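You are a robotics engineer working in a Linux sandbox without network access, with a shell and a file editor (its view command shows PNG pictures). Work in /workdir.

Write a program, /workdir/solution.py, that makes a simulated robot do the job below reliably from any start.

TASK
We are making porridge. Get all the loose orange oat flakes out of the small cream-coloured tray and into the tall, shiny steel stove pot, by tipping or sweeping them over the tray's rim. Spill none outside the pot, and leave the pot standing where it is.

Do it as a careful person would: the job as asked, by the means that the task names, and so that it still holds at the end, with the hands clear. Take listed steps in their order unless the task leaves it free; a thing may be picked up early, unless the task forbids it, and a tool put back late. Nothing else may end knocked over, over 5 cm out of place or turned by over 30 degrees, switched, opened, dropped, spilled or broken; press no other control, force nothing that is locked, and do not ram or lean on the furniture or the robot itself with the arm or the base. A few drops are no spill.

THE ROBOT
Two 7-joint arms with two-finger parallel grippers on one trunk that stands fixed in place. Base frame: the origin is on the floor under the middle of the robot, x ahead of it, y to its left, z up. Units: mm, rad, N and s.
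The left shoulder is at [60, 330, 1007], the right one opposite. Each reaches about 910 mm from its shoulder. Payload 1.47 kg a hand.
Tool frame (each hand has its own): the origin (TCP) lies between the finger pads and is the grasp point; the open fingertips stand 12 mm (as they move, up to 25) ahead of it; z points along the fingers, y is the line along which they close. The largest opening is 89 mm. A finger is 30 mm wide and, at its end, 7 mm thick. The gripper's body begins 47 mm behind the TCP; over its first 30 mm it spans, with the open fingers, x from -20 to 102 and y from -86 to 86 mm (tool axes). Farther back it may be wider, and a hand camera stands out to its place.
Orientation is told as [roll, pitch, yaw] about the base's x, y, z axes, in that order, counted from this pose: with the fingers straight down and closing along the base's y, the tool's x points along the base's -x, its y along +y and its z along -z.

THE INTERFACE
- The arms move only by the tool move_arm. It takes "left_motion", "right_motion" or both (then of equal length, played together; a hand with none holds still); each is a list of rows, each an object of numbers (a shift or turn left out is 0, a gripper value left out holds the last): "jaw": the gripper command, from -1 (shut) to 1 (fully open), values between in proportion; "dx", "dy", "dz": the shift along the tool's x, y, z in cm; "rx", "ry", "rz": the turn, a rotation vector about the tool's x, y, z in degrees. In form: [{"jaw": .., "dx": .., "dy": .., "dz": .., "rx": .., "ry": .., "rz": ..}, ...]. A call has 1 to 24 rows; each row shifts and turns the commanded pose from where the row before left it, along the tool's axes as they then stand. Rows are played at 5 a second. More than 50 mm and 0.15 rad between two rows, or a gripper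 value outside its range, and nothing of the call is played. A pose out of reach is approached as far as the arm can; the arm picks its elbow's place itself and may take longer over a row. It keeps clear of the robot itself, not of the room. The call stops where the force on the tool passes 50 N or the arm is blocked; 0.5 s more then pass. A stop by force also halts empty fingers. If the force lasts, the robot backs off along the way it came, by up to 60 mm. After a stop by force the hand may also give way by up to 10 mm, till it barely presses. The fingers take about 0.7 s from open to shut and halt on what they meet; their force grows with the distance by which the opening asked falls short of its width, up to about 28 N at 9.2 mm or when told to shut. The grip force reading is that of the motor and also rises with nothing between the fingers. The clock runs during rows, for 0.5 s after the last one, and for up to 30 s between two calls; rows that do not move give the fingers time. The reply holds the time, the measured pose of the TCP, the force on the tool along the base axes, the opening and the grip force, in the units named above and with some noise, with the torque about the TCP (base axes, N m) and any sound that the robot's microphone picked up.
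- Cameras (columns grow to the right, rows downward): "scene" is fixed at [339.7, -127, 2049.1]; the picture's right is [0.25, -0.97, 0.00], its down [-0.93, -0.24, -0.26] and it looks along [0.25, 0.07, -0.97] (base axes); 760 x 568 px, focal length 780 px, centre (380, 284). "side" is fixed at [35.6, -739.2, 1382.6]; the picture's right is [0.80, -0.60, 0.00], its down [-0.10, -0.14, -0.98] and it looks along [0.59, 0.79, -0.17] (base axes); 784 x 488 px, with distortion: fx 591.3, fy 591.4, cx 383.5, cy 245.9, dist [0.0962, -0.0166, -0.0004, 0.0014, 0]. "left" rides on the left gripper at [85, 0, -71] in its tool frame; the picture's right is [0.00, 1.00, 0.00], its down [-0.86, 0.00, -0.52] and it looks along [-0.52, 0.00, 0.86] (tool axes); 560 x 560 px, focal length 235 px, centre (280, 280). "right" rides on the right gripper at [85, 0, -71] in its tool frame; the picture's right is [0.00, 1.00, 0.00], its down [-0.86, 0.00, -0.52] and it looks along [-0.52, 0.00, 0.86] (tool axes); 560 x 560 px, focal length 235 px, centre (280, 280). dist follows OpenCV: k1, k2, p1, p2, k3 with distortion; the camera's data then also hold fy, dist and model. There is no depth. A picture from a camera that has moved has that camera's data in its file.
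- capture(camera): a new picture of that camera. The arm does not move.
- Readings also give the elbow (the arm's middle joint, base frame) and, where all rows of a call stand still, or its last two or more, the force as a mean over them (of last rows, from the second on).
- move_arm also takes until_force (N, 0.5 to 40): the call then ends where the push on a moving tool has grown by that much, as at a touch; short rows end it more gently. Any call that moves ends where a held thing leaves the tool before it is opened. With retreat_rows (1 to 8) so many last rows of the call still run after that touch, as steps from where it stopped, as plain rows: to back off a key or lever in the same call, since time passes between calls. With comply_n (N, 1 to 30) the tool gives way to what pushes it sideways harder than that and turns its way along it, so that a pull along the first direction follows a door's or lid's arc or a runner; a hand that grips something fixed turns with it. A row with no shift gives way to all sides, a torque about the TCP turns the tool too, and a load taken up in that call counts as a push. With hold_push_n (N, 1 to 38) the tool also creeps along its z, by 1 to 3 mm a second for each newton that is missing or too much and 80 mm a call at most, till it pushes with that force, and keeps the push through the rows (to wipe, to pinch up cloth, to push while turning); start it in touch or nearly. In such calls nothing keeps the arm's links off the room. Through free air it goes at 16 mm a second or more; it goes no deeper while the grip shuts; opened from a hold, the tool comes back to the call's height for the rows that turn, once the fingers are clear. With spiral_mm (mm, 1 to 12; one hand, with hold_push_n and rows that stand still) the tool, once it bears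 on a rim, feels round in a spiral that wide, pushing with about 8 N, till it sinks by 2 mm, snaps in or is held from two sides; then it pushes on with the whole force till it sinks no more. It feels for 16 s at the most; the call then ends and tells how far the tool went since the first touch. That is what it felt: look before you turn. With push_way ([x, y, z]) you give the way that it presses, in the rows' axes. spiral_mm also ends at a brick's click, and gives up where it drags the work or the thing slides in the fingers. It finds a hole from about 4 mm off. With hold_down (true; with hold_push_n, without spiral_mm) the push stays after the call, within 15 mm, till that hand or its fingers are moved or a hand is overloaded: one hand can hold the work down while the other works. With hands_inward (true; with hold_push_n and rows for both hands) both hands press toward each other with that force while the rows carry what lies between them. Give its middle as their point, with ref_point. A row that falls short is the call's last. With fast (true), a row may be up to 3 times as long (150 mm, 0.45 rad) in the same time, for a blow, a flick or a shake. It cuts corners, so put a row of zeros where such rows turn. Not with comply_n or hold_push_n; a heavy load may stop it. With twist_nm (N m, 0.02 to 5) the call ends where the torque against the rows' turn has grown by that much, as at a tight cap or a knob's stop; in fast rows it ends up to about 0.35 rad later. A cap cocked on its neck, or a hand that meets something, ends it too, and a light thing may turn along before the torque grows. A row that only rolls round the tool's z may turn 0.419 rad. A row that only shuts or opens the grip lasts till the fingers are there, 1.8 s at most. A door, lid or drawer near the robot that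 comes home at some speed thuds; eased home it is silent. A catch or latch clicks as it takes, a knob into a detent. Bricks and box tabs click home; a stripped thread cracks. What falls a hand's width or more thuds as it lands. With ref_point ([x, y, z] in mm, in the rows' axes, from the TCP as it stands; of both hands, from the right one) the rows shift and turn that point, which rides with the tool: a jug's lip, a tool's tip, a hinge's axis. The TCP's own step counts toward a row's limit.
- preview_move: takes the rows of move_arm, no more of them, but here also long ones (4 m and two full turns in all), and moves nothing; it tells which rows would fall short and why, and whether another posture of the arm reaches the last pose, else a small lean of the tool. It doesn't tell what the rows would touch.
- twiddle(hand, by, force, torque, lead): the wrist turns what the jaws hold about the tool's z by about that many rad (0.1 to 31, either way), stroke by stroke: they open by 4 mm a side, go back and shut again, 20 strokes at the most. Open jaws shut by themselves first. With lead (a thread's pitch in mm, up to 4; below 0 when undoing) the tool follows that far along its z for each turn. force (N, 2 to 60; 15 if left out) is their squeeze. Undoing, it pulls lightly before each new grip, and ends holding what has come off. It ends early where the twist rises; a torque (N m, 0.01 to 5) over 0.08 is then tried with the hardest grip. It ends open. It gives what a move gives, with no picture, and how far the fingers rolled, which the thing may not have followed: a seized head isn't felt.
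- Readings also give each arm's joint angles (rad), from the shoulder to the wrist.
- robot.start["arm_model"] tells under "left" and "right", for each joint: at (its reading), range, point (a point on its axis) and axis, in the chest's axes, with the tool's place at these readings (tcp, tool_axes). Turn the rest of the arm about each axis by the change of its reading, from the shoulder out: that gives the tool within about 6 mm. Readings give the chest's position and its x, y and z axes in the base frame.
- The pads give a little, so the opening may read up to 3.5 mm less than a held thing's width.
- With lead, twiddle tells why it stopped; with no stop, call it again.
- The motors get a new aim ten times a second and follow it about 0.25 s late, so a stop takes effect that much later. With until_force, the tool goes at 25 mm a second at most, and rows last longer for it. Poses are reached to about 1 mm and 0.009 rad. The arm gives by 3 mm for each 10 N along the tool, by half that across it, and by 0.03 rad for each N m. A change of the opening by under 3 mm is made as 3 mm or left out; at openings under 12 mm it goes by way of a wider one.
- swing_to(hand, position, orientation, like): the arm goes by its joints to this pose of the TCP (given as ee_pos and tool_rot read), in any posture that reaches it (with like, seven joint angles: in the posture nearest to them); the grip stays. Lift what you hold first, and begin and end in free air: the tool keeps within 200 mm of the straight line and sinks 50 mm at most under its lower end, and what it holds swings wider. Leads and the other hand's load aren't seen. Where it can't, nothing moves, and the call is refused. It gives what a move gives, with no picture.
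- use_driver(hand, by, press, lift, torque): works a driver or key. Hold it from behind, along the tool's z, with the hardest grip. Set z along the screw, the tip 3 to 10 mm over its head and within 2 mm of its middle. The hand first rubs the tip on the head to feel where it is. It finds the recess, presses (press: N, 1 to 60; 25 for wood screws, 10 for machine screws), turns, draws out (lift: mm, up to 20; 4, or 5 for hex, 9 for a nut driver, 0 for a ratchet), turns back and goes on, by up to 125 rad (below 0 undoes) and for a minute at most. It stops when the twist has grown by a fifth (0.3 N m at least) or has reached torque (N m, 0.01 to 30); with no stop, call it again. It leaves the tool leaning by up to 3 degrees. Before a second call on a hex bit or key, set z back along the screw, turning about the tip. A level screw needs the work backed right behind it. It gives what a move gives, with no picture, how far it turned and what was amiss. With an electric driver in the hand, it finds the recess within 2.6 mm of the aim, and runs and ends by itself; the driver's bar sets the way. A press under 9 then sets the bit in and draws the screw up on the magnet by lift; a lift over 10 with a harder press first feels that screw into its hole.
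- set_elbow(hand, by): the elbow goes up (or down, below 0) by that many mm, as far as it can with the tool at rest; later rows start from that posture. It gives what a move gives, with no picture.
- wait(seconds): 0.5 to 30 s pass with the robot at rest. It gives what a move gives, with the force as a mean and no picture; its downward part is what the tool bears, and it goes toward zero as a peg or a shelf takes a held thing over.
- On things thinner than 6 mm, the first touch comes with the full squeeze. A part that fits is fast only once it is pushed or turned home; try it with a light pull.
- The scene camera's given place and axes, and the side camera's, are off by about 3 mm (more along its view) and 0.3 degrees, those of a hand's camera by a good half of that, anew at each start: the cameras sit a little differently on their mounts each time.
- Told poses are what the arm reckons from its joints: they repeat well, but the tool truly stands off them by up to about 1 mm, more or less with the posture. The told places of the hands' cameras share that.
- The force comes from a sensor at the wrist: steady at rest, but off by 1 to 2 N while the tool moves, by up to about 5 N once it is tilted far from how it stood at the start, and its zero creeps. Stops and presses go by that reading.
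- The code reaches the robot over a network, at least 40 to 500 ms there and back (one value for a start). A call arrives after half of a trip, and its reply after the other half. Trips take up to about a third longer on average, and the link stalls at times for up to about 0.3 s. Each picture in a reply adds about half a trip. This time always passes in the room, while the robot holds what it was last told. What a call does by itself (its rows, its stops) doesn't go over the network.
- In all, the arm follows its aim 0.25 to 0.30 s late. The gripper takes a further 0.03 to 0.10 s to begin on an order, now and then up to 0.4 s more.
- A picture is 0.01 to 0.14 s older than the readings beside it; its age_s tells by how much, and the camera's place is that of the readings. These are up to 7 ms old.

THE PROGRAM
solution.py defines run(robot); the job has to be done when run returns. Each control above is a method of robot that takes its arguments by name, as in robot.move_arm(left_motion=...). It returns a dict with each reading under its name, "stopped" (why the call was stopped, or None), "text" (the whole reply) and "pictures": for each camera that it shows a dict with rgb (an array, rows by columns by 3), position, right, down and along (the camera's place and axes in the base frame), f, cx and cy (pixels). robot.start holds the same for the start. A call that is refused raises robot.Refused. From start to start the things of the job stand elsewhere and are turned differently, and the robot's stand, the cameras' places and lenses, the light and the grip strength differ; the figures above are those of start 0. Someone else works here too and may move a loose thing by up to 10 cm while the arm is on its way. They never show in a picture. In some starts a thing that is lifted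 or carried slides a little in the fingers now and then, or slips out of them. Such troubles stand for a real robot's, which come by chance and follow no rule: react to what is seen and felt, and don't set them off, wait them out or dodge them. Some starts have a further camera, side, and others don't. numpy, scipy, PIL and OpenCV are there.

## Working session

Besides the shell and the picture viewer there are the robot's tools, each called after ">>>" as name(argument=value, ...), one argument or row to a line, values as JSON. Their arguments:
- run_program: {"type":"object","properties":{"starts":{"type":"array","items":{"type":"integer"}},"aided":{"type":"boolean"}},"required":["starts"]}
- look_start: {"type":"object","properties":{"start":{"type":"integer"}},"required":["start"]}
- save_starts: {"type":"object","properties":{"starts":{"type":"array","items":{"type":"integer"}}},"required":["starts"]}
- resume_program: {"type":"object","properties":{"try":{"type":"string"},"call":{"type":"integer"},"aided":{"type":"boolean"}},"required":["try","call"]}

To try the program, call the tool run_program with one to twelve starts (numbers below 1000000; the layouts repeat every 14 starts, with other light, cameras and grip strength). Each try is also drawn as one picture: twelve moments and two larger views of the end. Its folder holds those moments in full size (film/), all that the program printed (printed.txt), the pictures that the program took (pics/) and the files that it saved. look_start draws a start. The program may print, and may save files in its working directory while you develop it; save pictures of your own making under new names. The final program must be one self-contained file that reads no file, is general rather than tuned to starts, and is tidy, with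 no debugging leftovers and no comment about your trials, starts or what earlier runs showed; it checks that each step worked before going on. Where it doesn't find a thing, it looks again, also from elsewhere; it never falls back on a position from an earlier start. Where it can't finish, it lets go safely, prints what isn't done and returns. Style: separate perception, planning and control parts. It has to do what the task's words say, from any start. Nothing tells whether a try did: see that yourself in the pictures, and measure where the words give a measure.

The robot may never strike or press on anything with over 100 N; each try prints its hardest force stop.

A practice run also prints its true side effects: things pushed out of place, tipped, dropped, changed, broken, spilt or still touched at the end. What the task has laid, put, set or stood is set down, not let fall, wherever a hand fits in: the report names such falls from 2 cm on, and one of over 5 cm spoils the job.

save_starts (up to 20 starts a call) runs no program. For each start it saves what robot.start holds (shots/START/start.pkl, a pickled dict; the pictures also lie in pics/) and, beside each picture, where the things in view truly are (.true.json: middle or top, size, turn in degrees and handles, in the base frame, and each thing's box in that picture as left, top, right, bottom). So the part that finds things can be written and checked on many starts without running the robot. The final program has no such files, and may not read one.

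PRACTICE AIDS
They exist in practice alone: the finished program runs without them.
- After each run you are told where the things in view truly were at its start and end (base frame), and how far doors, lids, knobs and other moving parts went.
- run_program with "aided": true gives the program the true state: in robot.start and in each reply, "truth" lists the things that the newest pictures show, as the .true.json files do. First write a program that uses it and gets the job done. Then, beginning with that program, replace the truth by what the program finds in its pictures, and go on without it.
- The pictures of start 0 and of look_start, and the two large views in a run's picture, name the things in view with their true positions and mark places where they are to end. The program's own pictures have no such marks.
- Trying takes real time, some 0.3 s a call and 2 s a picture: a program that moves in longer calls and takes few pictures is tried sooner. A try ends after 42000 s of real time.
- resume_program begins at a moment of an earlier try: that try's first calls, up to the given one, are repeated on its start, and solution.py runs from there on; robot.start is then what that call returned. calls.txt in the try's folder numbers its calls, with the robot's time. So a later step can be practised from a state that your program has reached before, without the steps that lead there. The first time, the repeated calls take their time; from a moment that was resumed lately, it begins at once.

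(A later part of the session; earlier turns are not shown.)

```bash
cd /workdir; cat parts/0_head.py parts/1_perc.py
```

```text
"""Tip the oat flakes from the cream tray into the steel pot.

One hand pinches a wall of the tray, carries it to the pot, rolls a corner of it
into the pot's mouth until it is empty, and sets it back where it stood. Where no hand
can pour with ease from where the tray stands, it is first moved to a better place.
A flake that has got onto the worktop is laid back in the tray and tipped in with the rest.
Poses are 4x4 matrices in the base frame; lengths are in mm and angles in rad.
"""
from dataclasses import dataclass, replace
from itertools import product

import cv2
import numpy as np
from scipy import ndimage, optimize
from scipy.spatial.transform import Rotation

# ======================================================================================
# What is known of the things, and geometry
# ======================================================================================

HANDS = ("left", "right")
WORKTOP_Z = 904.0

# The tray's frame lies in the middle of its rim, x along its length and z upward.
TRAY_HALF = np.array([70.0, 50.0])
TRAY_HEIGHT = 35.0
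TRAY_WALL = 3.5
TRAY_CORNER = 6.0

# The pot is told by the middle of its mouth.
POT_HEIGHT = 190.0
POT_MOUTH = 49.0
POT_BELLY = 73.0
POT_HANDLE = 125.0
HANDLE_DROP = 14.0

# Boxes round what stands near the hob and hangs over it. Their x and y count from the
# middle of the hob's front edge and their z from the worktop.
FIXTURES = np.array([
    [(525, -2000, 0), (700, 2000, 1200)],      # back wall
    [(195, -320, 625), (600, 300, 1200)],      # cooker hood with its handle
    [(205, 285, 465), (600, 2000, 1200)],      # wall cupboards, left
    [(205, -2000, 465), (600, -310, 1200)],    # wall cupboards, right
    [(290, -420, 0), (480, -290, 370)],        # water tank
    [(230, -730, 0), (530, -400, 390)],        # coffee machine
    [(120, -660, 170), (240, -440, 340)],      # its spouts
    [(75, -730, 0), (270, -435, 50)],          # its drip tray
    [(262, 202, 0), (328, 270, 92)],           # jar
    [(330, 160, 0), (505, 290, 200)],          # jug
], float)

UP = np.array([0.0, 0.0, 1.0])
FINGERS_DOWN = np.diag([-1.0, 1.0, -1.0])


def pose(rotation=None, position=(0.0, 0.0, 0.0)):
    """The pose, or the stack of poses, with these rotations and positions."""
    rotation = np.eye(3) if rotation is None else np.asarray(rotation)
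    position = np.asarray(position, float)
    out = np.zeros(np.broadcast_shapes(rotation.shape[:-2], position.shape[:-1]) + (4, 4))
    out[..., :3, :3], out[..., :3, 3], out[..., 3, 3] = rotation, position, 1.0
    return out


def turn(axis, angle):
    """The rotation matrices about one unit axis by any array of angles."""
    x, y, z = axis
    cross = np.array([[0.0, -z, y], [z, 0.0, -x], [-y, x, 0.0]])
    angle = np.asarray(angle, float)[..., None, None]
    return np.eye(3) + np.sin(angle) * cross + (1.0 - np.cos(angle)) * (cross @ cross)


def carry(frame, points):
    """Points (n, 3) given in a frame, or in each of a stack of frames, as the parent has them."""
    return np.asarray(points) @ np.swapaxes(frame[..., :3, :3], -1, -2) + frame[..., None, :3, 3]


def shifted(frame, shift):
    return pose(frame[..., :3, :3], frame[..., :3, 3] + shift)


def rotvec(matrix):
    return Rotation.from_matrix(matrix).as_rotvec()


def gap(a, b):
    """The distance and the angle between two poses."""
    return np.linalg.norm(a[:3, 3] - b[:3, 3]), np.linalg.norm(rotvec(a[:3, :3].T @ b[:3, :3]))


def heading_of(frame):
    return np.arctan2(frame[..., 1, 0], frame[..., 0, 0])


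def wrap(angle):
    return (angle + np.pi) % (2.0 * np.pi) - np.pi


def tray_distance(trays, points):
    """How far each of these points lies outside the standing tray, or outside each of a stack of them."""
    outside = np.abs(carry(np.linalg.inv(trays), points)[..., :2]) - TRAY_HALF
    return np.linalg.norm(np.maximum(outside, 0.0), axis=-1)


def tray_outline(inset=0.0, spacing=4.0, z=0.0):
    """Points round the tray, so far inside its outer face, and their outward normals."""
    points, normals = [], []
    straight = TRAY_HALF - TRAY_CORNER
    for quarter, signs in enumerate([(1, 1), (-1, 1), (-1, -1), (1, -1)]):
        centre = straight * signs
        for angle in (quarter + np.array([0.25, 0.5, 0.75])) * np.pi / 2.0:
            points.append(centre)
            normals.append([np.cos(angle), np.sin(angle)])
        normal = np.round([np.cos((quarter + 1) * np.pi / 2.0), np.sin((quarter + 1) * np.pi / 2.0)])
        length = 2.0 * straight[quarter % 2]
        for along in np.linspace(0.0, length, int(length / spacing) + 1):
            points.append(centre + along * np.array([-normal[1], normal[0]]))
            normals.append(normal)
    normals = np.array(normals)
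    points = np.array(points) + normals * (TRAY_CORNER - inset)
    return np.c_[points, np.full(len(points), z)], np.c_[normals, np.zeros(len(points))]


# ======================================================================================
# Perception
# ======================================================================================

# The part of the worktop that is searched: x and y of the cells of a view from above.
CELL = 2.0
GRID_X = np.arange(380.0, 1160.0, CELL)
GRID_Y = np.arange(-560.0, 520.0, CELL)
CELLS = np.stack(np.meshgrid(GRID_X, GRID_Y, indexing="ij"), -1)

# The hob's cooking rings, counted from the middle of its front edge.
RING_RADIUS = 86.0
RING_CENTRES = np.array([(130.0, 146.0), (130.0, -146.0), (380.0, 146.0), (380.0, -146.0)])


def box_corners(x, y, z):
    return np.array(list(product(x, y, z)), float)


def hand_shapes(opening):
    """Convex parts of the hand that its own camera sees, in the tool's frame."""
    shapes = [box_corners((-25, 29), (-40, 40), (-62, -49))]
    for side in (-1.0, 1.0):
        face = side * opening / 2.0
        shapes.append(box_corners((-18, 17), (face - 2.5 * side, face + 9.5 * side), (-30, 27)))
        shapes.append(box_corners((-18, 17), (face - 2.5 * side, face + 15.0 * side), (-36, 6)))
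        shapes.append(np.vstack([box_corners((-10, 10), (face, face + 24.0 * side), (-45, -22)),
                                 box_corners((-10, 10), (face + 5.0 * side, face + 54.0 * side), (-62, -48))]))
    return shapes


def camera_frame(picture):
    axes = np.c_[picture["right"], picture["down"], picture["along"]]
    return pose(Rotation.from_matrix(axes).as_matrix(), picture["position"])


class View:
    """A picture with the geometry of its camera, and which of its pixels show the room."""

    def __init__(self, picture):
        self.frame = camera_frame(picture)
        self.focal = np.array([picture["f"], picture.get("fy", picture["f"])])
        self.centre = np.array([picture["cx"], picture["cy"]]) - 0.5
        self.distortion = picture.get("dist")
        self.colour = cv2.GaussianBlur(picture["rgb"].astype(np.float32), (0, 0), 0.7) + 15.0
        self.shade = np.log(self.colour).mean(2)
        self.free = np.zeros(self.shade.shape, np.float32)
        self.free[3:-3, 3:-3] = 1.0
        self.tool = None

    def project(self, points):
        local = (points - self.frame[:3, 3]) @ self.frame[:3, :3]
        flat = np.clip(local[..., :2] / np.maximum(local[..., 2:], 1.0), -20.0, 20.0)
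        if self.distortion is not None:
            square = np.minimum((flat ** 2).sum(-1, keepdims=True), 2.0)
            flat = flat * (1.0 + self.distortion[0] * square + self.distortion[1] * square ** 2)
        return flat * self.focal + self.centre

    def hide(self, points):
        """Leave out the pixels that a convex thing with these corners covers."""
        cv2.fillConvexPoly(self.free, cv2.convexHull(self.project(points).round().astype(np.int32)), 0.0)

    def hide_tray(self, tray):
        self.hide(carry(tray, box_corners(*np.outer(TRAY_HALF + 3.0, (-1, 1)), (-TRAY_HEIGHT, 2.0))))

    @staticmethod
    def sample(image, pixels):
        flat = pixels.reshape(-1, 2).astype(np.float32)
        padded = np.pad(flat, ((0, -len(flat) % 1024), (0, 0))).reshape(-1, 1024, 2)
        values = cv2.remap(image, padded, None, cv2.INTER_LINEAR)
        return values.reshape(-1, *image.shape[2:])[:len(flat)].reshape(pixels.shape[:-1] + image.shape[2:])

    def sees(self, pixels):
        return self.sample(self.free, pixels) > 0.99

    def from_above(self, z):
        """The shade of the level plane at this height on the search grid, and where it is seen."""
        pixels = self.project(np.dstack([CELLS, np.full(CELLS.shape[:2], z)]))
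        return self.sample(self.shade, pixels), self.sees(pixels)


def moved(image, cells):
    """The image read so many cells (down, right) further on."""
    shift = np.array([[1.0, 0.0, -cells[1]], [0.0, 1.0, -cells[0]]])
    return cv2.warpAffine(image, shift, image.shape[::-1])


def ring_votes(view, z, radius, width):
    """For each cell, how much of a thin bright ring round it is seen at this height, from 0 to 1."""
    shade, seen = view.from_above(z)
    seen = cv2.erode(seen.astype(np.float32), np.ones((5, 5)))
    votes = np.zeros_like(shade)
    angles = np.linspace(0.0, np.pi, 24, endpoint=False)
    for angle in angles:
        out = np.array([np.cos(angle), np.sin(angle)])
        along = np.array([-out[1], out[0]])
        line = sum(moved(shade, along * step) for step in (-1.5, 0.0, 1.5)) / 3.0
        inner, outer = line - moved(line, -out * width / CELL), line - moved(line, out * width / CELL)
        ridge = np.maximum(np.minimum(inner, outer) + 0.15 * (inner + outer) - 0.015, 0.0)
        ridge = ridge / (ridge + 0.08) * seen
        votes += moved(ridge, out * radius / CELL) + moved(ridge, -out * radius / CELL)
    return votes / (2.0 * len(angles))


def peak(scores):
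    """The x and y of the best cell, and its score."""
    best = np.unravel_index(np.argmax(scores), scores.shape)
    return CELLS[best], float(scores[best])


def cells_near(point, radius):
    return np.linalg.norm(CELLS - point[:2], axis=-1) < radius


def open_cells(hob):
    """The cells of the worktop round the hob where nothing else stands."""
    local = CELLS - hob[:2]
    free = (local[..., 0] > -36.0) & (np.abs(local[..., 1]) < 430.0)
    for low, high in FIXTURES[FIXTURES[:, 0, 2] <= 0.0, :, :2]:
        free &= ~((local > low - 20.0) & (local < high + 20.0)).all(-1)
    return free


def find_hob(views):
    """The middle of the hob's front edge, from its rings, or None."""
    votes = sum(ring_votes(view, WORKTOP_Z, RING_RADIUS, 5.0) for view in views)
    total = ndimage.maximum_filter(sum(moved(votes, centre / CELL) for centre in RING_CENTRES), 4)
    total = cv2.GaussianBlur(total, (0, 0), 1.5) - cv2.GaussianBlur(total, (0, 0), 15.0)
    place, score = peak(total)
    runner_up = peak(np.where(cells_near(place, 40.0), 0.0, total))[1]
    DEBUG.update(hob=score, hob2=runner_up)  # DEBUG
    return np.r_[place, WORKTOP_Z] if score > max(0.25, 1.2 * runner_up) else None


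def pot_guesses(view, hob, allowed):
    """The likeliest places of the pot's mouth among the allowed cells."""
    votes = ring_votes(view, WORKTOP_Z + POT_HEIGHT, POT_MOUTH, 3.5)
    scores = np.where(allowed, votes - cv2.GaussianBlur(votes, (0, 0), 8.0), 0.0)
    eye = view.frame[:3, 3]
    shrink = 1.0 - POT_HEIGHT / (eye[2] - WORKTOP_Z)
    if abs(RING_RADIUS * shrink - POT_MOUTH) < 9.0:
        # From this height the hob's rings look as large as the pot's rim.
        for centre in hob[:2] + RING_CENTRES:
            scores[cells_near(eye[:2] + (centre - eye[:2]) * shrink, 16.0)] = 0.0
    for _ in range(3):
        place, score = peak(scores)
        if score > 0.07:
            yield np.r_[place, WORKTOP_Z + POT_HEIGHT]
        scores[cells_near(place, 12.0)] = 0.0


def standing_tray(x, y, heading):
    return pose(turn(UP, heading), np.stack(np.broadcast_arrays(x, y, WORKTOP_Z + TRAY_HEIGHT), -1))


def tray_guess(view, allowed):
    """The pose of the tray where it stands on the worktop, to a cell's width, or None."""
    shade, seen = view.from_above(WORKTOP_Z + TRAY_HEIGHT)
    seen = cv2.erode(seen.astype(np.float32), np.ones((5, 5)))
    headings = np.radians(np.arange(0.0, 180.0, 3.0))
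    half = TRAY_HALF - TRAY_WALL / 2.0
    sides = []
    for heading in headings:
        out = np.array([np.cos(heading), np.sin(heading)])
        ridge = 2.0 * shade - moved(shade, out * 4.0 / CELL) - moved(shade, -out * 4.0 / CELL)
        ridge = np.clip(ridge, -0.3, 0.6) * seen
        along = np.array([-out[1], out[0]]) / CELL
        stretch = sum(moved(ridge, along * step) for step in (-8.0, -4.0, 0.0, 4.0, 8.0)) / 5.0
        sides.append([np.sqrt(np.maximum(sum(moved(stretch, along * step) for step in steps) / len(steps), 0.0))
                      for steps in ((-30.0, -10.0, 10.0, 30.0), (-50.0, -30.0, -10.0, 10.0, 30.0, 50.0))])
    best = (0.0, None)
    for k, heading in enumerate(headings):
        length = np.array([np.cos(heading), np.sin(heading)]) / CELL
        width = np.array([-length[1], length[0]])
        ends, flanks = sides[k][0], sides[(k + len(headings) // 2) % len(headings)][1]
        four = [moved(ends, side * half[0] * length) for side in (-1, 1)]
        four += [moved(flanks, side * half[1] * width) for side in (-1, 1)]
        place, score = peak(np.where(allowed, (sum(four) - np.maximum.reduce(four)) / 3.0, 0.0))
        if score > best[0]:
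            best = (score, standing_tray(*place, heading))
    DEBUG.update(tray=best[0])  # DEBUG
    return best[1] if best[0] > 0.3 else None
```

```bash
cd /workdir; cat parts/3_plan.py
```

```text
# Balls (x, y, z, radius) round the hand, in the tool's frame.
HAND_BALLS = np.array([
    (0, 0, 0, 16), (0, 45, -50, 22), (0, -45, -50, 22), (0, 25, -80, 33), (0, -25, -80, 33),
    (0, 15, -120, 40), (0, -15, -120, 40), (0, 0, -165, 42), (0, 0, -210, 42), (0, 0, -250, 46),
    (-42, 0, -102, 26), (92, 0, -83, 25), (58, 0, -110, 14),
], float)
TRAY_POINTS = np.vstack([tray_outline(spacing=40.0, z=z)[0][::2] for z in (0.0, -TRAY_HEIGHT)])
WRIST = np.array([(0.0, 0.0, -247.0)])
EASY_REACH = 670.0
FULL_REACH = 720.0

FINGER_TIP = 25.0
FINGER_HALF = 16.0
HOVER = 45.0
SKIM = 12.0
STAGING_COST = 2.5
FINGER_ROOM = 55.0    # how far from the tray a flake must lie to be picked up

# The flakes lie still up to the aiming tilt, and stay in the tray well beyond the dipping tilt.
AIM_TILT, DIP_TILT, CENTRED_TILT, FULL_TILT = np.radians([35.0, 55.0, 70.0, 135.0])

# Flakes that come from the far end line the long wall, and run down it only where it is this much steeper.
SWAY = np.radians(10.0)


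@dataclass(frozen=True)
class Room:
    """What the arm has to keep clear of."""
    hob: np.ndarray
    pot: np.ndarray

    @property
    def carry_height(self):
        """The height of the tray's rim at which it passes well over the pot."""
        return self.pot[2] + TRAY_HEIGHT + 35.0

    def fixture_distance(self, points):
        local = points[..., None, :] - self.hob
        outside = np.maximum(FIXTURES[:, 0] - local, local - FIXTURES[:, 1])
        inside = np.minimum(outside.max(-1), 0.0)
        return (np.linalg.norm(np.maximum(outside, 0.0), axis=-1) + inside).min(-1)

    def pot_distance(self, points):
        """The distance to the pot, with its handle taken to point any way."""
        out = np.linalg.norm(points[..., :2] - self.pot[:2], axis=-1)[..., None] - (POT_MOUTH + 3.0, POT_HANDLE)
        over = points[..., 2:] - self.pot[2] + (0.0, HANDLE_DROP)
        return (np.hypot(np.maximum(out, 0.0), np.maximum(over, 0.0)) + np.minimum(np.maximum(out, over), 0.0)).min(-1)

    def pot_gap(self, trays):
        return self.pot_distance(carry(trays, TRAY_POINTS)).min(-1)

    def clearance(self, tool, joints):
        """The least gap between the room and the hand or forearm, for each of many postures."""
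        share = np.array([0.0, 0.25, 0.5, 0.75, 1.0])[:, None]
        forearm = joints[:, None, 4] * (1.0 - share) + joints[:, None, 3] * share
        centres = np.concatenate([carry(tool, HAND_BALLS[:, :3]), forearm], 1)
        radii = np.r_[HAND_BALLS[:, 3], 70.0, 75.0, 70.0, 65.0, 80.0]
        gaps = [self.fixture_distance(centres), self.pot_distance(centres), centres[..., 2] - WORKTOP_Z]
        return (np.minimum.reduce(gaps) - radii).min(1)


@dataclass(frozen=True)
class Grasp:
    """A pinch on one wall: its outward normal, the way the fingers point along it, their lean and depth."""
    normal: np.ndarray
    ahead: np.ndarray
    lean: float
    depth: float

    @property
    def site(self):
        """Which wall it takes, and from which end."""
        return (*self.normal, *self.ahead)

    @property
    def tool(self):
        """The tool's pose in the tray's frame."""
        sin, cos = np.sin(self.lean), np.cos(self.lean)
        x, z = cos * self.ahead + sin * UP, sin * self.ahead - cos * UP
        across, along = np.abs(self.normal[:2]) @ TRAY_HALF, np.abs(self.ahead[:2]) @ TRAY_HALF
        from_end = 40.0
        place = (self.normal * (across - TRAY_WALL / 2.0) - self.ahead * (along - from_end)
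                 + UP * (FINGER_TIP * cos + FINGER_HALF * sin - self.depth))
        return pose(np.c_[x, np.cross(z, x), z], place)


def finger_depth(grip):
    """How far the fingers reach down the tray's wall, with the tool at grip in the tray's frame."""
    return -carry(grip, box_corners((-FINGER_HALF, FINGER_HALF), (0.0,), (FINGER_TIP,)))[:, 2].min()


@dataclass(frozen=True)
class Pour:
    """A way to tip the tray over one corner.

    sway is how much steeper than the short wall the long one is made while the tray passes upright.
    heading is the way the corner points in the room at the aiming tilt, and swing is how far
    the tray turns about the pot's axis from there till full tilt.
    """
    corner: np.ndarray
    sway: float
    heading: float
    swing: float

    @property
    def lip(self):
        """The point of the rim that the flakes run over, in the tray's frame."""
        return np.r_[self.corner * (TRAY_HALF - TRAY_WALL - 0.5), 0.0]

    def profile(self, tilts):
        """The tray's poses about the pot's mouth, for a heading of zero: over it, then as deep in as is safe."""
        leeway = 7.0
        slants = np.pi / 4.0 - self.sway * np.interp(np.degrees(tilts), [76.0, 92.0, 112.0], [0.0, 1.0, 0.0])
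        downhill = np.arctan2(self.corner[1] * np.sin(slants), self.corner[0] * np.cos(slants))
        rotation = turn((0, 1, 0), tilts) @ turn(UP, -downhill)
        ahead = np.interp(np.degrees(tilts), [60.0, 90.0, 140.0], [6.0, 4.0, -10.0])
        shell = np.vstack([tray_outline(spacing=2.0, z=z)[0] for z in np.linspace(0.0, -TRAY_HEIGHT, 8)])
        points = carry(pose(rotation, np.c_[ahead, 0.0 * ahead, 0.0 * ahead]), shell - self.lip)
        inward = np.maximum(POT_MOUTH - np.linalg.norm(points[..., :2], axis=-1), 0.0)
        needed = np.sqrt(np.maximum(leeway ** 2 - inward ** 2, 0.0)) - points[..., 2]
        dipped = np.where(inward < leeway, needed, -np.inf).max(1)
        clear = np.interp(tilts, [AIM_TILT, DIP_TILT], [35.0, 15.0]) - points[..., 2].min(1)
        height = dipped + (clear - dipped) * np.interp(np.degrees(tilts), [55, 78, 120, 150], [1.0, 0.0, 0.0, 1.0])
        return pose(rotation, np.c_[ahead, 0.0 * ahead, height] - rotation @ self.lip)

    def headings(self, tilts):
        return self.heading + self.swing * np.clip((tilts - AIM_TILT) / (FULL_TILT - AIM_TILT), 0.0, 1.0)

    def poses(self, pot, tilts):
        """The tray's poses in the room at these tilts."""
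        return pose(turn(UP, self.headings(tilts)), pot) @ self.profile(tilts)


@dataclass(frozen=True)
class Plan:
    """One hand takes the tray, turning by roll about the upright on its way, and pours or moves it to a goal."""
    hand: str
    grasp: Grasp
    roll: float
    cost: float
    pour: Pour = None
    goal: np.ndarray = None


@dataclass(frozen=True)
class Pick:
    """One hand takes a stray flake off the worktop and lays it back in the tray."""
    hand: str
    flake: np.ndarray
    cost: float


def tool_heading(tool):
    """Where the line along which the fingers close points, seen from above."""
    return np.arctan2(tool[..., 1, 1], tool[..., 0, 1])


def spin_between(start, goal, near=0.0):
    """The turn about the upright from one pose of the tool to another, the way round that is nearest to near."""
    return near + wrap(tool_heading(goal) - tool_heading(start) - near)


def blend(start, goal, spin, count):
    """Poses after start up to goal, (count, ..., 4, 4), that turn by spin about the upright on the way."""
    start, goal = np.broadcast_arrays(start, goal)
    rest = rotvec(goal[..., :3, :3] @ np.swapaxes(turn(UP, spin) @ start[..., :3, :3], -1, -2))
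    return np.array([
        pose(Rotation.from_rotvec(rest * s).as_matrix() @ turn(UP, spin * s) @ start[..., :3, :3],
             start[..., :3, 3] * (1.0 - s) + goal[..., :3, 3] * s)
        for s in np.arange(1, count + 1) / count])


def drawn_in(arm, tools, share=1.0):
    """Poses in free air, drawn level toward the shoulder by this share of what it takes to reach them with ease."""
    wrist = carry(tools, WRIST)[..., 0, :] - arm.shoulder
    allowed = np.sqrt(np.maximum(EASY_REACH ** 2 - wrist[..., 2] ** 2, 200.0 ** 2))
    excess = np.maximum(1.0 - allowed / np.linalg.norm(wrist[..., :2], axis=-1), 0.0) * share
    return shifted(tools, -excess[..., None] * wrist * (1.0, 1.0, 0.0))


def lift_path(arm, room, held):
    """The tool's way from its hold on the standing tray up to above the pot's height."""
    hover = shifted(held, UP * HOVER)
    raised = drawn_in(arm, shifted(held, UP * (room.carry_height - WORKTOP_Z - TRAY_HEIGHT)))
    return [hover, *blend(hover, raised, 0.0, 3)]


def skim_path(tray, goal):
    """The tray's way from one place on the worktop to another, just above it."""
    return shifted(blend(tray, goal, wrap(heading_of(goal) - heading_of(tray)), 8), UP * SKIM)


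def pour_path(arm, trays, tilts, grip):
    """The tool's poses for these poses of the tray, (..., tilts, 4, 4), with the tool at grip in the tray's frame."""
    return drawn_in(arm, trays @ grip, np.interp(tilts, [DIP_TILT, CENTRED_TILT], [1.0, 0.0]))


def crossing(arm, start, goal, spin):
    """The way through free air between two poses."""
    path = blend(start, goal, spin, 10)
    path[:-1] = drawn_in(arm, path[:-1])
    return path


class Trial:
    """Follows many paths of one arm at once and keeps the worst that each has met."""

    def __init__(self, arm, room, postures):
        self.arm, self.room, self.q = arm, room, postures
        self.slack = np.full(len(postures), np.inf)
        self.clearance = np.full(len(postures), np.inf)
        self.missed = np.zeros(len(postures))

    def follow(self, path, grip=None):
        for target in path:
            target = np.broadcast_to(target, (len(self.q), 4, 4))
            self.q, missed, joints = self.arm.follow(self.q, target, 3)
            self.slack = np.minimum(self.slack, self.arm.slack(self.q))
            self.missed = np.maximum(self.missed, missed)
            if self.room is not None:
                self.clearance = np.minimum(self.clearance, self.room.clearance(target, joints))
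            if grip is not None:
                tray = carry(target @ np.linalg.inv(grip), TRAY_POINTS)
                self.clearance = np.minimum(self.clearance, self.room.fixture_distance(tray).min(1))
        return self

    def pick(self, index):
        chosen = Trial(self.arm, self.room, self.q[index])
        chosen.slack, chosen.clearance, chosen.missed = self.slack[index], self.clearance[index], self.missed[index]
        return chosen

    @property
    def cost(self):
        cost = (8.0 * np.maximum(0.45 - self.slack, 0.0) ** 2 / 0.45 ** 2
                + 6.0 * np.maximum(22.0 - self.clearance, 0.0) ** 2 / 22.0 ** 2)
        return np.where((self.missed < 6.0) & (self.clearance > 2.0) & (self.slack > 0.03), cost, np.inf)


def free_way(arm, posture, goal):
    """The way to a pose high over the worktop, turning whichever way round suits the joints, and its cost."""
    tool = arm.forward(posture[None])[0][0]
    spin = spin_between(tool, goal)
    spins = np.array([spin, spin - np.copysign(2.0 * np.pi, spin)])
    paths = crossing(arm, np.stack([tool, tool]), goal, spins)
    costs = Trial(arm, None, np.tile(posture, (2, 1))).follow(paths).cost + 0.3 * np.abs(spins)
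    return paths[:, np.argmin(costs)], costs.min()


def parking_way(arm, posture):
    """The way to a rest beside the trunk, with the hand's camera turned toward the hob as far as the wrist likes."""
    side = np.sign(arm.shoulder[1])
    ways = []
    for away in np.radians([0, 30, -30, 60, -60, 90, -90]):
        goal = pose(turn(UP, away - 0.7 * side) @ FINGERS_DOWN, arm.shoulder + (280.0, 130.0 * side, 300.0))
        path, cost = free_way(arm, posture, goal)
        ways.append((cost + 0.6 * abs(away), path))
    return min(ways, key=lambda way: way[0])[1]


def lookout_way(arm, posture):
    """The way to a place over the hob's front from which the hand's camera looks down on it."""
    side = np.sign(arm.shoulder[1])
    leaning = turn(UP, -0.3 * side) @ turn((0, 1, 0), -0.8) @ turn(UP, np.pi) @ FINGERS_DOWN
    return free_way(arm, posture, pose(leaning, (600.0, 130.0 * side - 40.0, 1210.0)))[0]


def landing_place(arm, posture, room, wanted, grip):
    """The place nearest to the wanted one where the hand, now high, can set the tray down."""
    offsets = sorted(product(np.arange(-90.0, 91.0, 15.0), repeat=2), key=lambda offset: np.hypot(*offset))
    places = standing_tray(*(wanted[:2, 3] + offsets).T, np.full(len(offsets), heading_of(wanted)))
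    way_up = lift_path(arm, room, places @ grip)
    trial = Trial(arm, None, np.tile(posture, (len(places), 1))).follow(free_way(arm, posture, way_up[-1][0])[0])
    trial.room = room
    trial.follow([*way_up[::-1], places @ grip], grip)
    usable = np.isfinite(trial.cost) & (room.pot_gap(places) > -8.0) & (places[:, 0, 3] > room.hob[0] + 15.0)
    return places[np.argmax(usable)]


def reach_down(arm, posture, room, point):
    """The best way to bring the fingertips down on a point: its cost, the way to above it, and the pose on it."""
    leans, headings = np.radians(list(product((0, 20, 32, 44, 55), range(0, 360, 20)))).T
    rotations = turn(UP, headings) @ turn((0, 1, 0), -leans) @ turn(UP, np.pi) @ FINGERS_DOWN
    lowest = np.c_[np.where(leans > 0.0, 2.0 - FINGER_HALF, 0.0), 0.0 * leans, np.full(len(leans), FINGER_TIP)]
    tools = pose(rotations, point) @ pose(None, -lowest)
    way_up = lift_path(arm, room, tools)
    start = arm.forward(posture[None])[0][0]
    spins = spin_between(start, tools)
    ways = crossing(arm, start, way_up[-1], spins)
    trial = Trial(arm, room, np.tile(posture, (len(tools), 1)))
    trial.follow([*ways, *way_up[::-1], shifted(tools, UP * SKIM)])
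    costs = trial.cost + 0.1 * np.abs(spins) + leans
    best = np.argmin(costs)
    return costs[best], ways[:, best], tools[best]


def drop_point(tray):
    """Where a flake is let go: in the tray's middle, just over any that lie there."""
    return tray[:3, 3] - UP * (TRAY_HEIGHT - 11.0)


def grasp_options(flake_end):
    for normal, side, lean in product([(1, 0, 0), (-1, 0, 0), (0, 1, 0), (0, -1, 0)], (1, -1), (25, 40, 48, 55)):
        grasp = Grasp(np.array(normal, float), side * np.cross(UP, normal), np.radians(lean), 24.0)
        yield replace(grasp, depth=21.0) if grasp.tool[0, 3] * flake_end > 0.0 else grasp


def preference(grasp, corner, flake_end):
    """The cost of what makes a pour less sure, whatever the arm's posture."""
    short_wall = abs(grasp.normal[0]) > 0.5
    beside_grip = corner @ grasp.normal[:2] > 0.0
    far_slide = corner[0] != flake_end
    grip_in_flakes = grasp.tool[0, 3] * flake_end > 0.0
    if short_wall and beside_grip:
        return np.inf
    return 3.5 * short_wall + 0.7 * far_slide + 0.5 * grip_in_flakes + beside_grip * (1.5 + grip_in_flakes)


def plan_pours(trial, tool, grasp, grip, flake_end):
    """The pours, each after its cost, for a hand that holds the tray high where the trial's one path ends."""
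    arm, room = trial.arm, trial.room
    tilts = np.r_[AIM_TILT, DIP_TILT, np.linspace(CENTRED_TILT, FULL_TILT, 7)]
    for side in (1.0, -1.0):
        corner = (grasp.ahead + side * grasp.normal)[:2]
        doubt = preference(grasp, corner, flake_end)
        sway = 0.0 if corner[0] == flake_end else SWAY
        pours = [Pour(corner, sway, *np.radians(turns)) for turns in product(range(-180, 180, 12), range(-75, 76, 25))]
        trays = pose(turn(UP, [pour.headings(tilts) for pour in pours]), room.pot) @ pours[0].profile(tilts)
        paths = pour_path(arm, trays, tilts, grip)
        stretch = np.linalg.norm(carry(paths, WRIST)[..., 0, :] - arm.shoulder, axis=-1).max(1)
        near = np.flatnonzero(stretch < FULL_REACH)
        if np.isfinite(doubt) and len(near):
            paths = np.swapaxes(paths[near], 0, 1)
            spins = spin_between(tool, paths[0])
            branches = trial.pick(np.zeros(len(near), int)).follow(crossing(arm, tool, paths[0], spins), grip)
            costs = branches.follow(paths[1:], grip).cost
            for k in np.flatnonzero(np.isfinite(costs)):
                pour = pours[near[k]]
                yield costs[k] + doubt + 0.3 * abs(spins[k]) + 0.4 * abs(pour.swing), pour


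def cheapest(plans):
    return min(plans, key=lambda plan: plan.cost, default=None)


class Planner:
    """Finds ways to move and to empty the tray, from the arms' present postures."""

    def __init__(self, arms, postures, room, flake_end, setbacks):
        self.arms, self.postures, self.room = arms, postures, room
        self.flake_end, self.setbacks = flake_end, setbacks

    def reluctance(self, arm, grasp, roll):
        """The cost of a long roll of the wrist, and of a hold with which something has gone wrong."""
        return 0.1 * abs(roll) + 0.8 * self.setbacks.count((arm.hand, grasp.site))

    def holds(self, arm, tray):
        """The grasps that this arm can take on the standing tray, each with its roll and its trial so far."""
        posture = self.postures[arm.hand]
        tool = arm.forward(posture[None])[0][0]
        grasps = list(grasp_options(self.flake_end)) * 2
        held = tray @ np.array([grasp.tool for grasp in grasps])
        roll = spin_between(tool, held)
        roll[len(roll) // 2:] -= 2.0 * np.pi * np.sign(roll[len(roll) // 2:])
        way_up = lift_path(arm, self.room, held)
        trial = Trial(arm, self.room, np.tile(posture, (len(grasps), 1)))
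        trial.follow(crossing(arm, tool, way_up[-1], roll)).follow([*way_up[::-1], held])
        return [(grasps[k], roll[k], trial.pick([k])) for k in np.flatnonzero(np.isfinite(trial.cost))]

    def pouring(self, tray):
        """The best plan to pour from where the tray stands, or None."""
        plans = []
        for arm in self.arms.values() if self.room.pot_gap(tray) > 0.0 else ():
            for grasp, roll, trial in self.holds(arm, tray):
                way_up = lift_path(arm, self.room, tray @ grasp.tool)
                for cost, pour in plan_pours(trial.follow(way_up), way_up[-1], grasp, grasp.tool, self.flake_end):
                    plans.append(Plan(arm.hand, grasp, roll, cost + self.reluctance(arm, grasp, roll), pour=pour))
        return cheapest(plans)

    def transfers(self, tray, goals):
        """For each of these places that the tray can be moved to, low over the worktop, the best plan to do so."""
        spins = wrap(heading_of(goals) - heading_of(tray))
        trays = skim_path(tray, goals)
        at_ends = np.minimum(self.room.pot_gap(goals), self.room.pot_gap(tray))
        passes = self.room.pot_gap(trays).min(0) > np.minimum(at_ends - 5.0, 10.0)
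        plans = [[] for _ in goals]
        for arm in self.arms.values():
            for grasp, roll, trial in self.holds(arm, tray):
                held = goals @ grasp.tool
                branches = trial.pick(np.zeros(len(goals), int)).follow(trays @ grasp.tool, grasp.tool)
                branches.follow([held, *lift_path(arm, self.room, held)])
                costs = branches.cost + 0.3 * np.abs(spins) + self.reluctance(arm, grasp, roll)
                for k in np.flatnonzero(np.isfinite(costs) & passes):
                    plans[k].append(Plan(arm.hand, grasp, roll, costs[k], goal=goals[k]))
        return [cheapest(options) for options in plans if options]

    def staging(self, tray):
        """The best plan to move the tray to where it is easy to pour from, with both steps' cost, or None."""
        goals = []
        for arm, x, y, flip in product(self.arms.values(), (90.0, 140.0), np.arange(-220.0, 221.0, 40.0), (0.0, np.pi)):
            place = self.room.hob[:2] + (x, y)
            away = place - arm.shoulder[:2]
            goal = standing_tray(*place, np.arctan2(away[1], away[0]) + flip)
            if self.room.pot_gap(goal) > 35.0 and np.linalg.norm(away) < 830.0 and self.reaches_pot(arm):
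                goals.append(goal)
        moves = sorted(self.transfers(tray, np.array(goals)), key=lambda plan: plan.cost) if goals else []
        plans = []
        for move in moves[:6]:
            pouring = self.pouring(move.goal)
            if pouring is not None:
                plans.append(replace(move, cost=move.cost + pouring.cost))
        return cheapest(plans)

    def reaches_pot(self, arm):
        """Whether this arm is about as near to the pot as the nearer of the two."""
        distances = {hand: np.linalg.norm(self.room.pot - other.shoulder) for hand, other in self.arms.items()}
        return distances[arm.hand] < min(distances.values()) + 30.0

    def picking(self, tray, flake):
        """The best plan to pick up this flake with a hand that also reaches the tray, or None."""
        plans = []
        for hand, arm in self.arms.items():
            costs = [reach_down(arm, self.postures[hand], self.room, point)[0] for point in (flake, drop_point(tray))]
            plans.append(Pick(hand, flake, sum(costs)))
        return cheapest(plan for plan in plans if np.isfinite(plan.cost))

    def making_room(self, tray, flake, strays):
        """The best plan to move the tray away from this flake without setting it on another, or None."""
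        offsets = np.array(list(product(np.arange(-120.0, 121.0, 30.0), repeat=2)))
        goals = standing_tray(*(tray[:2, 3] + offsets).T, np.full(len(offsets), heading_of(tray)))
        on_hob = (np.abs(goals[:, :2, 3] - self.room.hob[:2] - (150.0, 0.0)) < (90.0, 230.0)).all(1)
        clear = (tray_distance(goals, [flake])[:, 0] > FINGER_ROOM + 8.0) & (tray_distance(goals, strays).min(1) > 15.0)
        goals = goals[on_hob & clear & (self.room.pot_gap(goals) > 10.0)]
        moves = self.transfers(tray, goals) if len(goals) else []
        return cheapest(replace(move, cost=move.cost + gap(move.goal, tray)[0] / 100.0) for move in moves)

    def tidying(self, tray, strays):
        """The next step toward getting these stray flakes back into the tray, or None."""
        distances = tray_distance(tray, strays)
        for k in np.argsort(-distances):
            plan = self.picking(tray, strays[k])
            if plan is not None and distances[k] < FINGER_ROOM:
                plan = self.making_room(tray, strays[k], strays)
            if plan is not None:
                return plan
        return None

    def emptying(self, tray):
        """Pour at once where that is easy enough, else move the tray first; None if neither can be done."""
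        plans = [self.pouring(tray)]
        if plans[0] is None or plans[0].cost > STAGING_COST + 1.5:
            staging = self.staging(tray)
            plans.append(staging and replace(staging, cost=staging.cost + STAGING_COST))
        return cheapest(plan for plan in plans if plan is not None)
```

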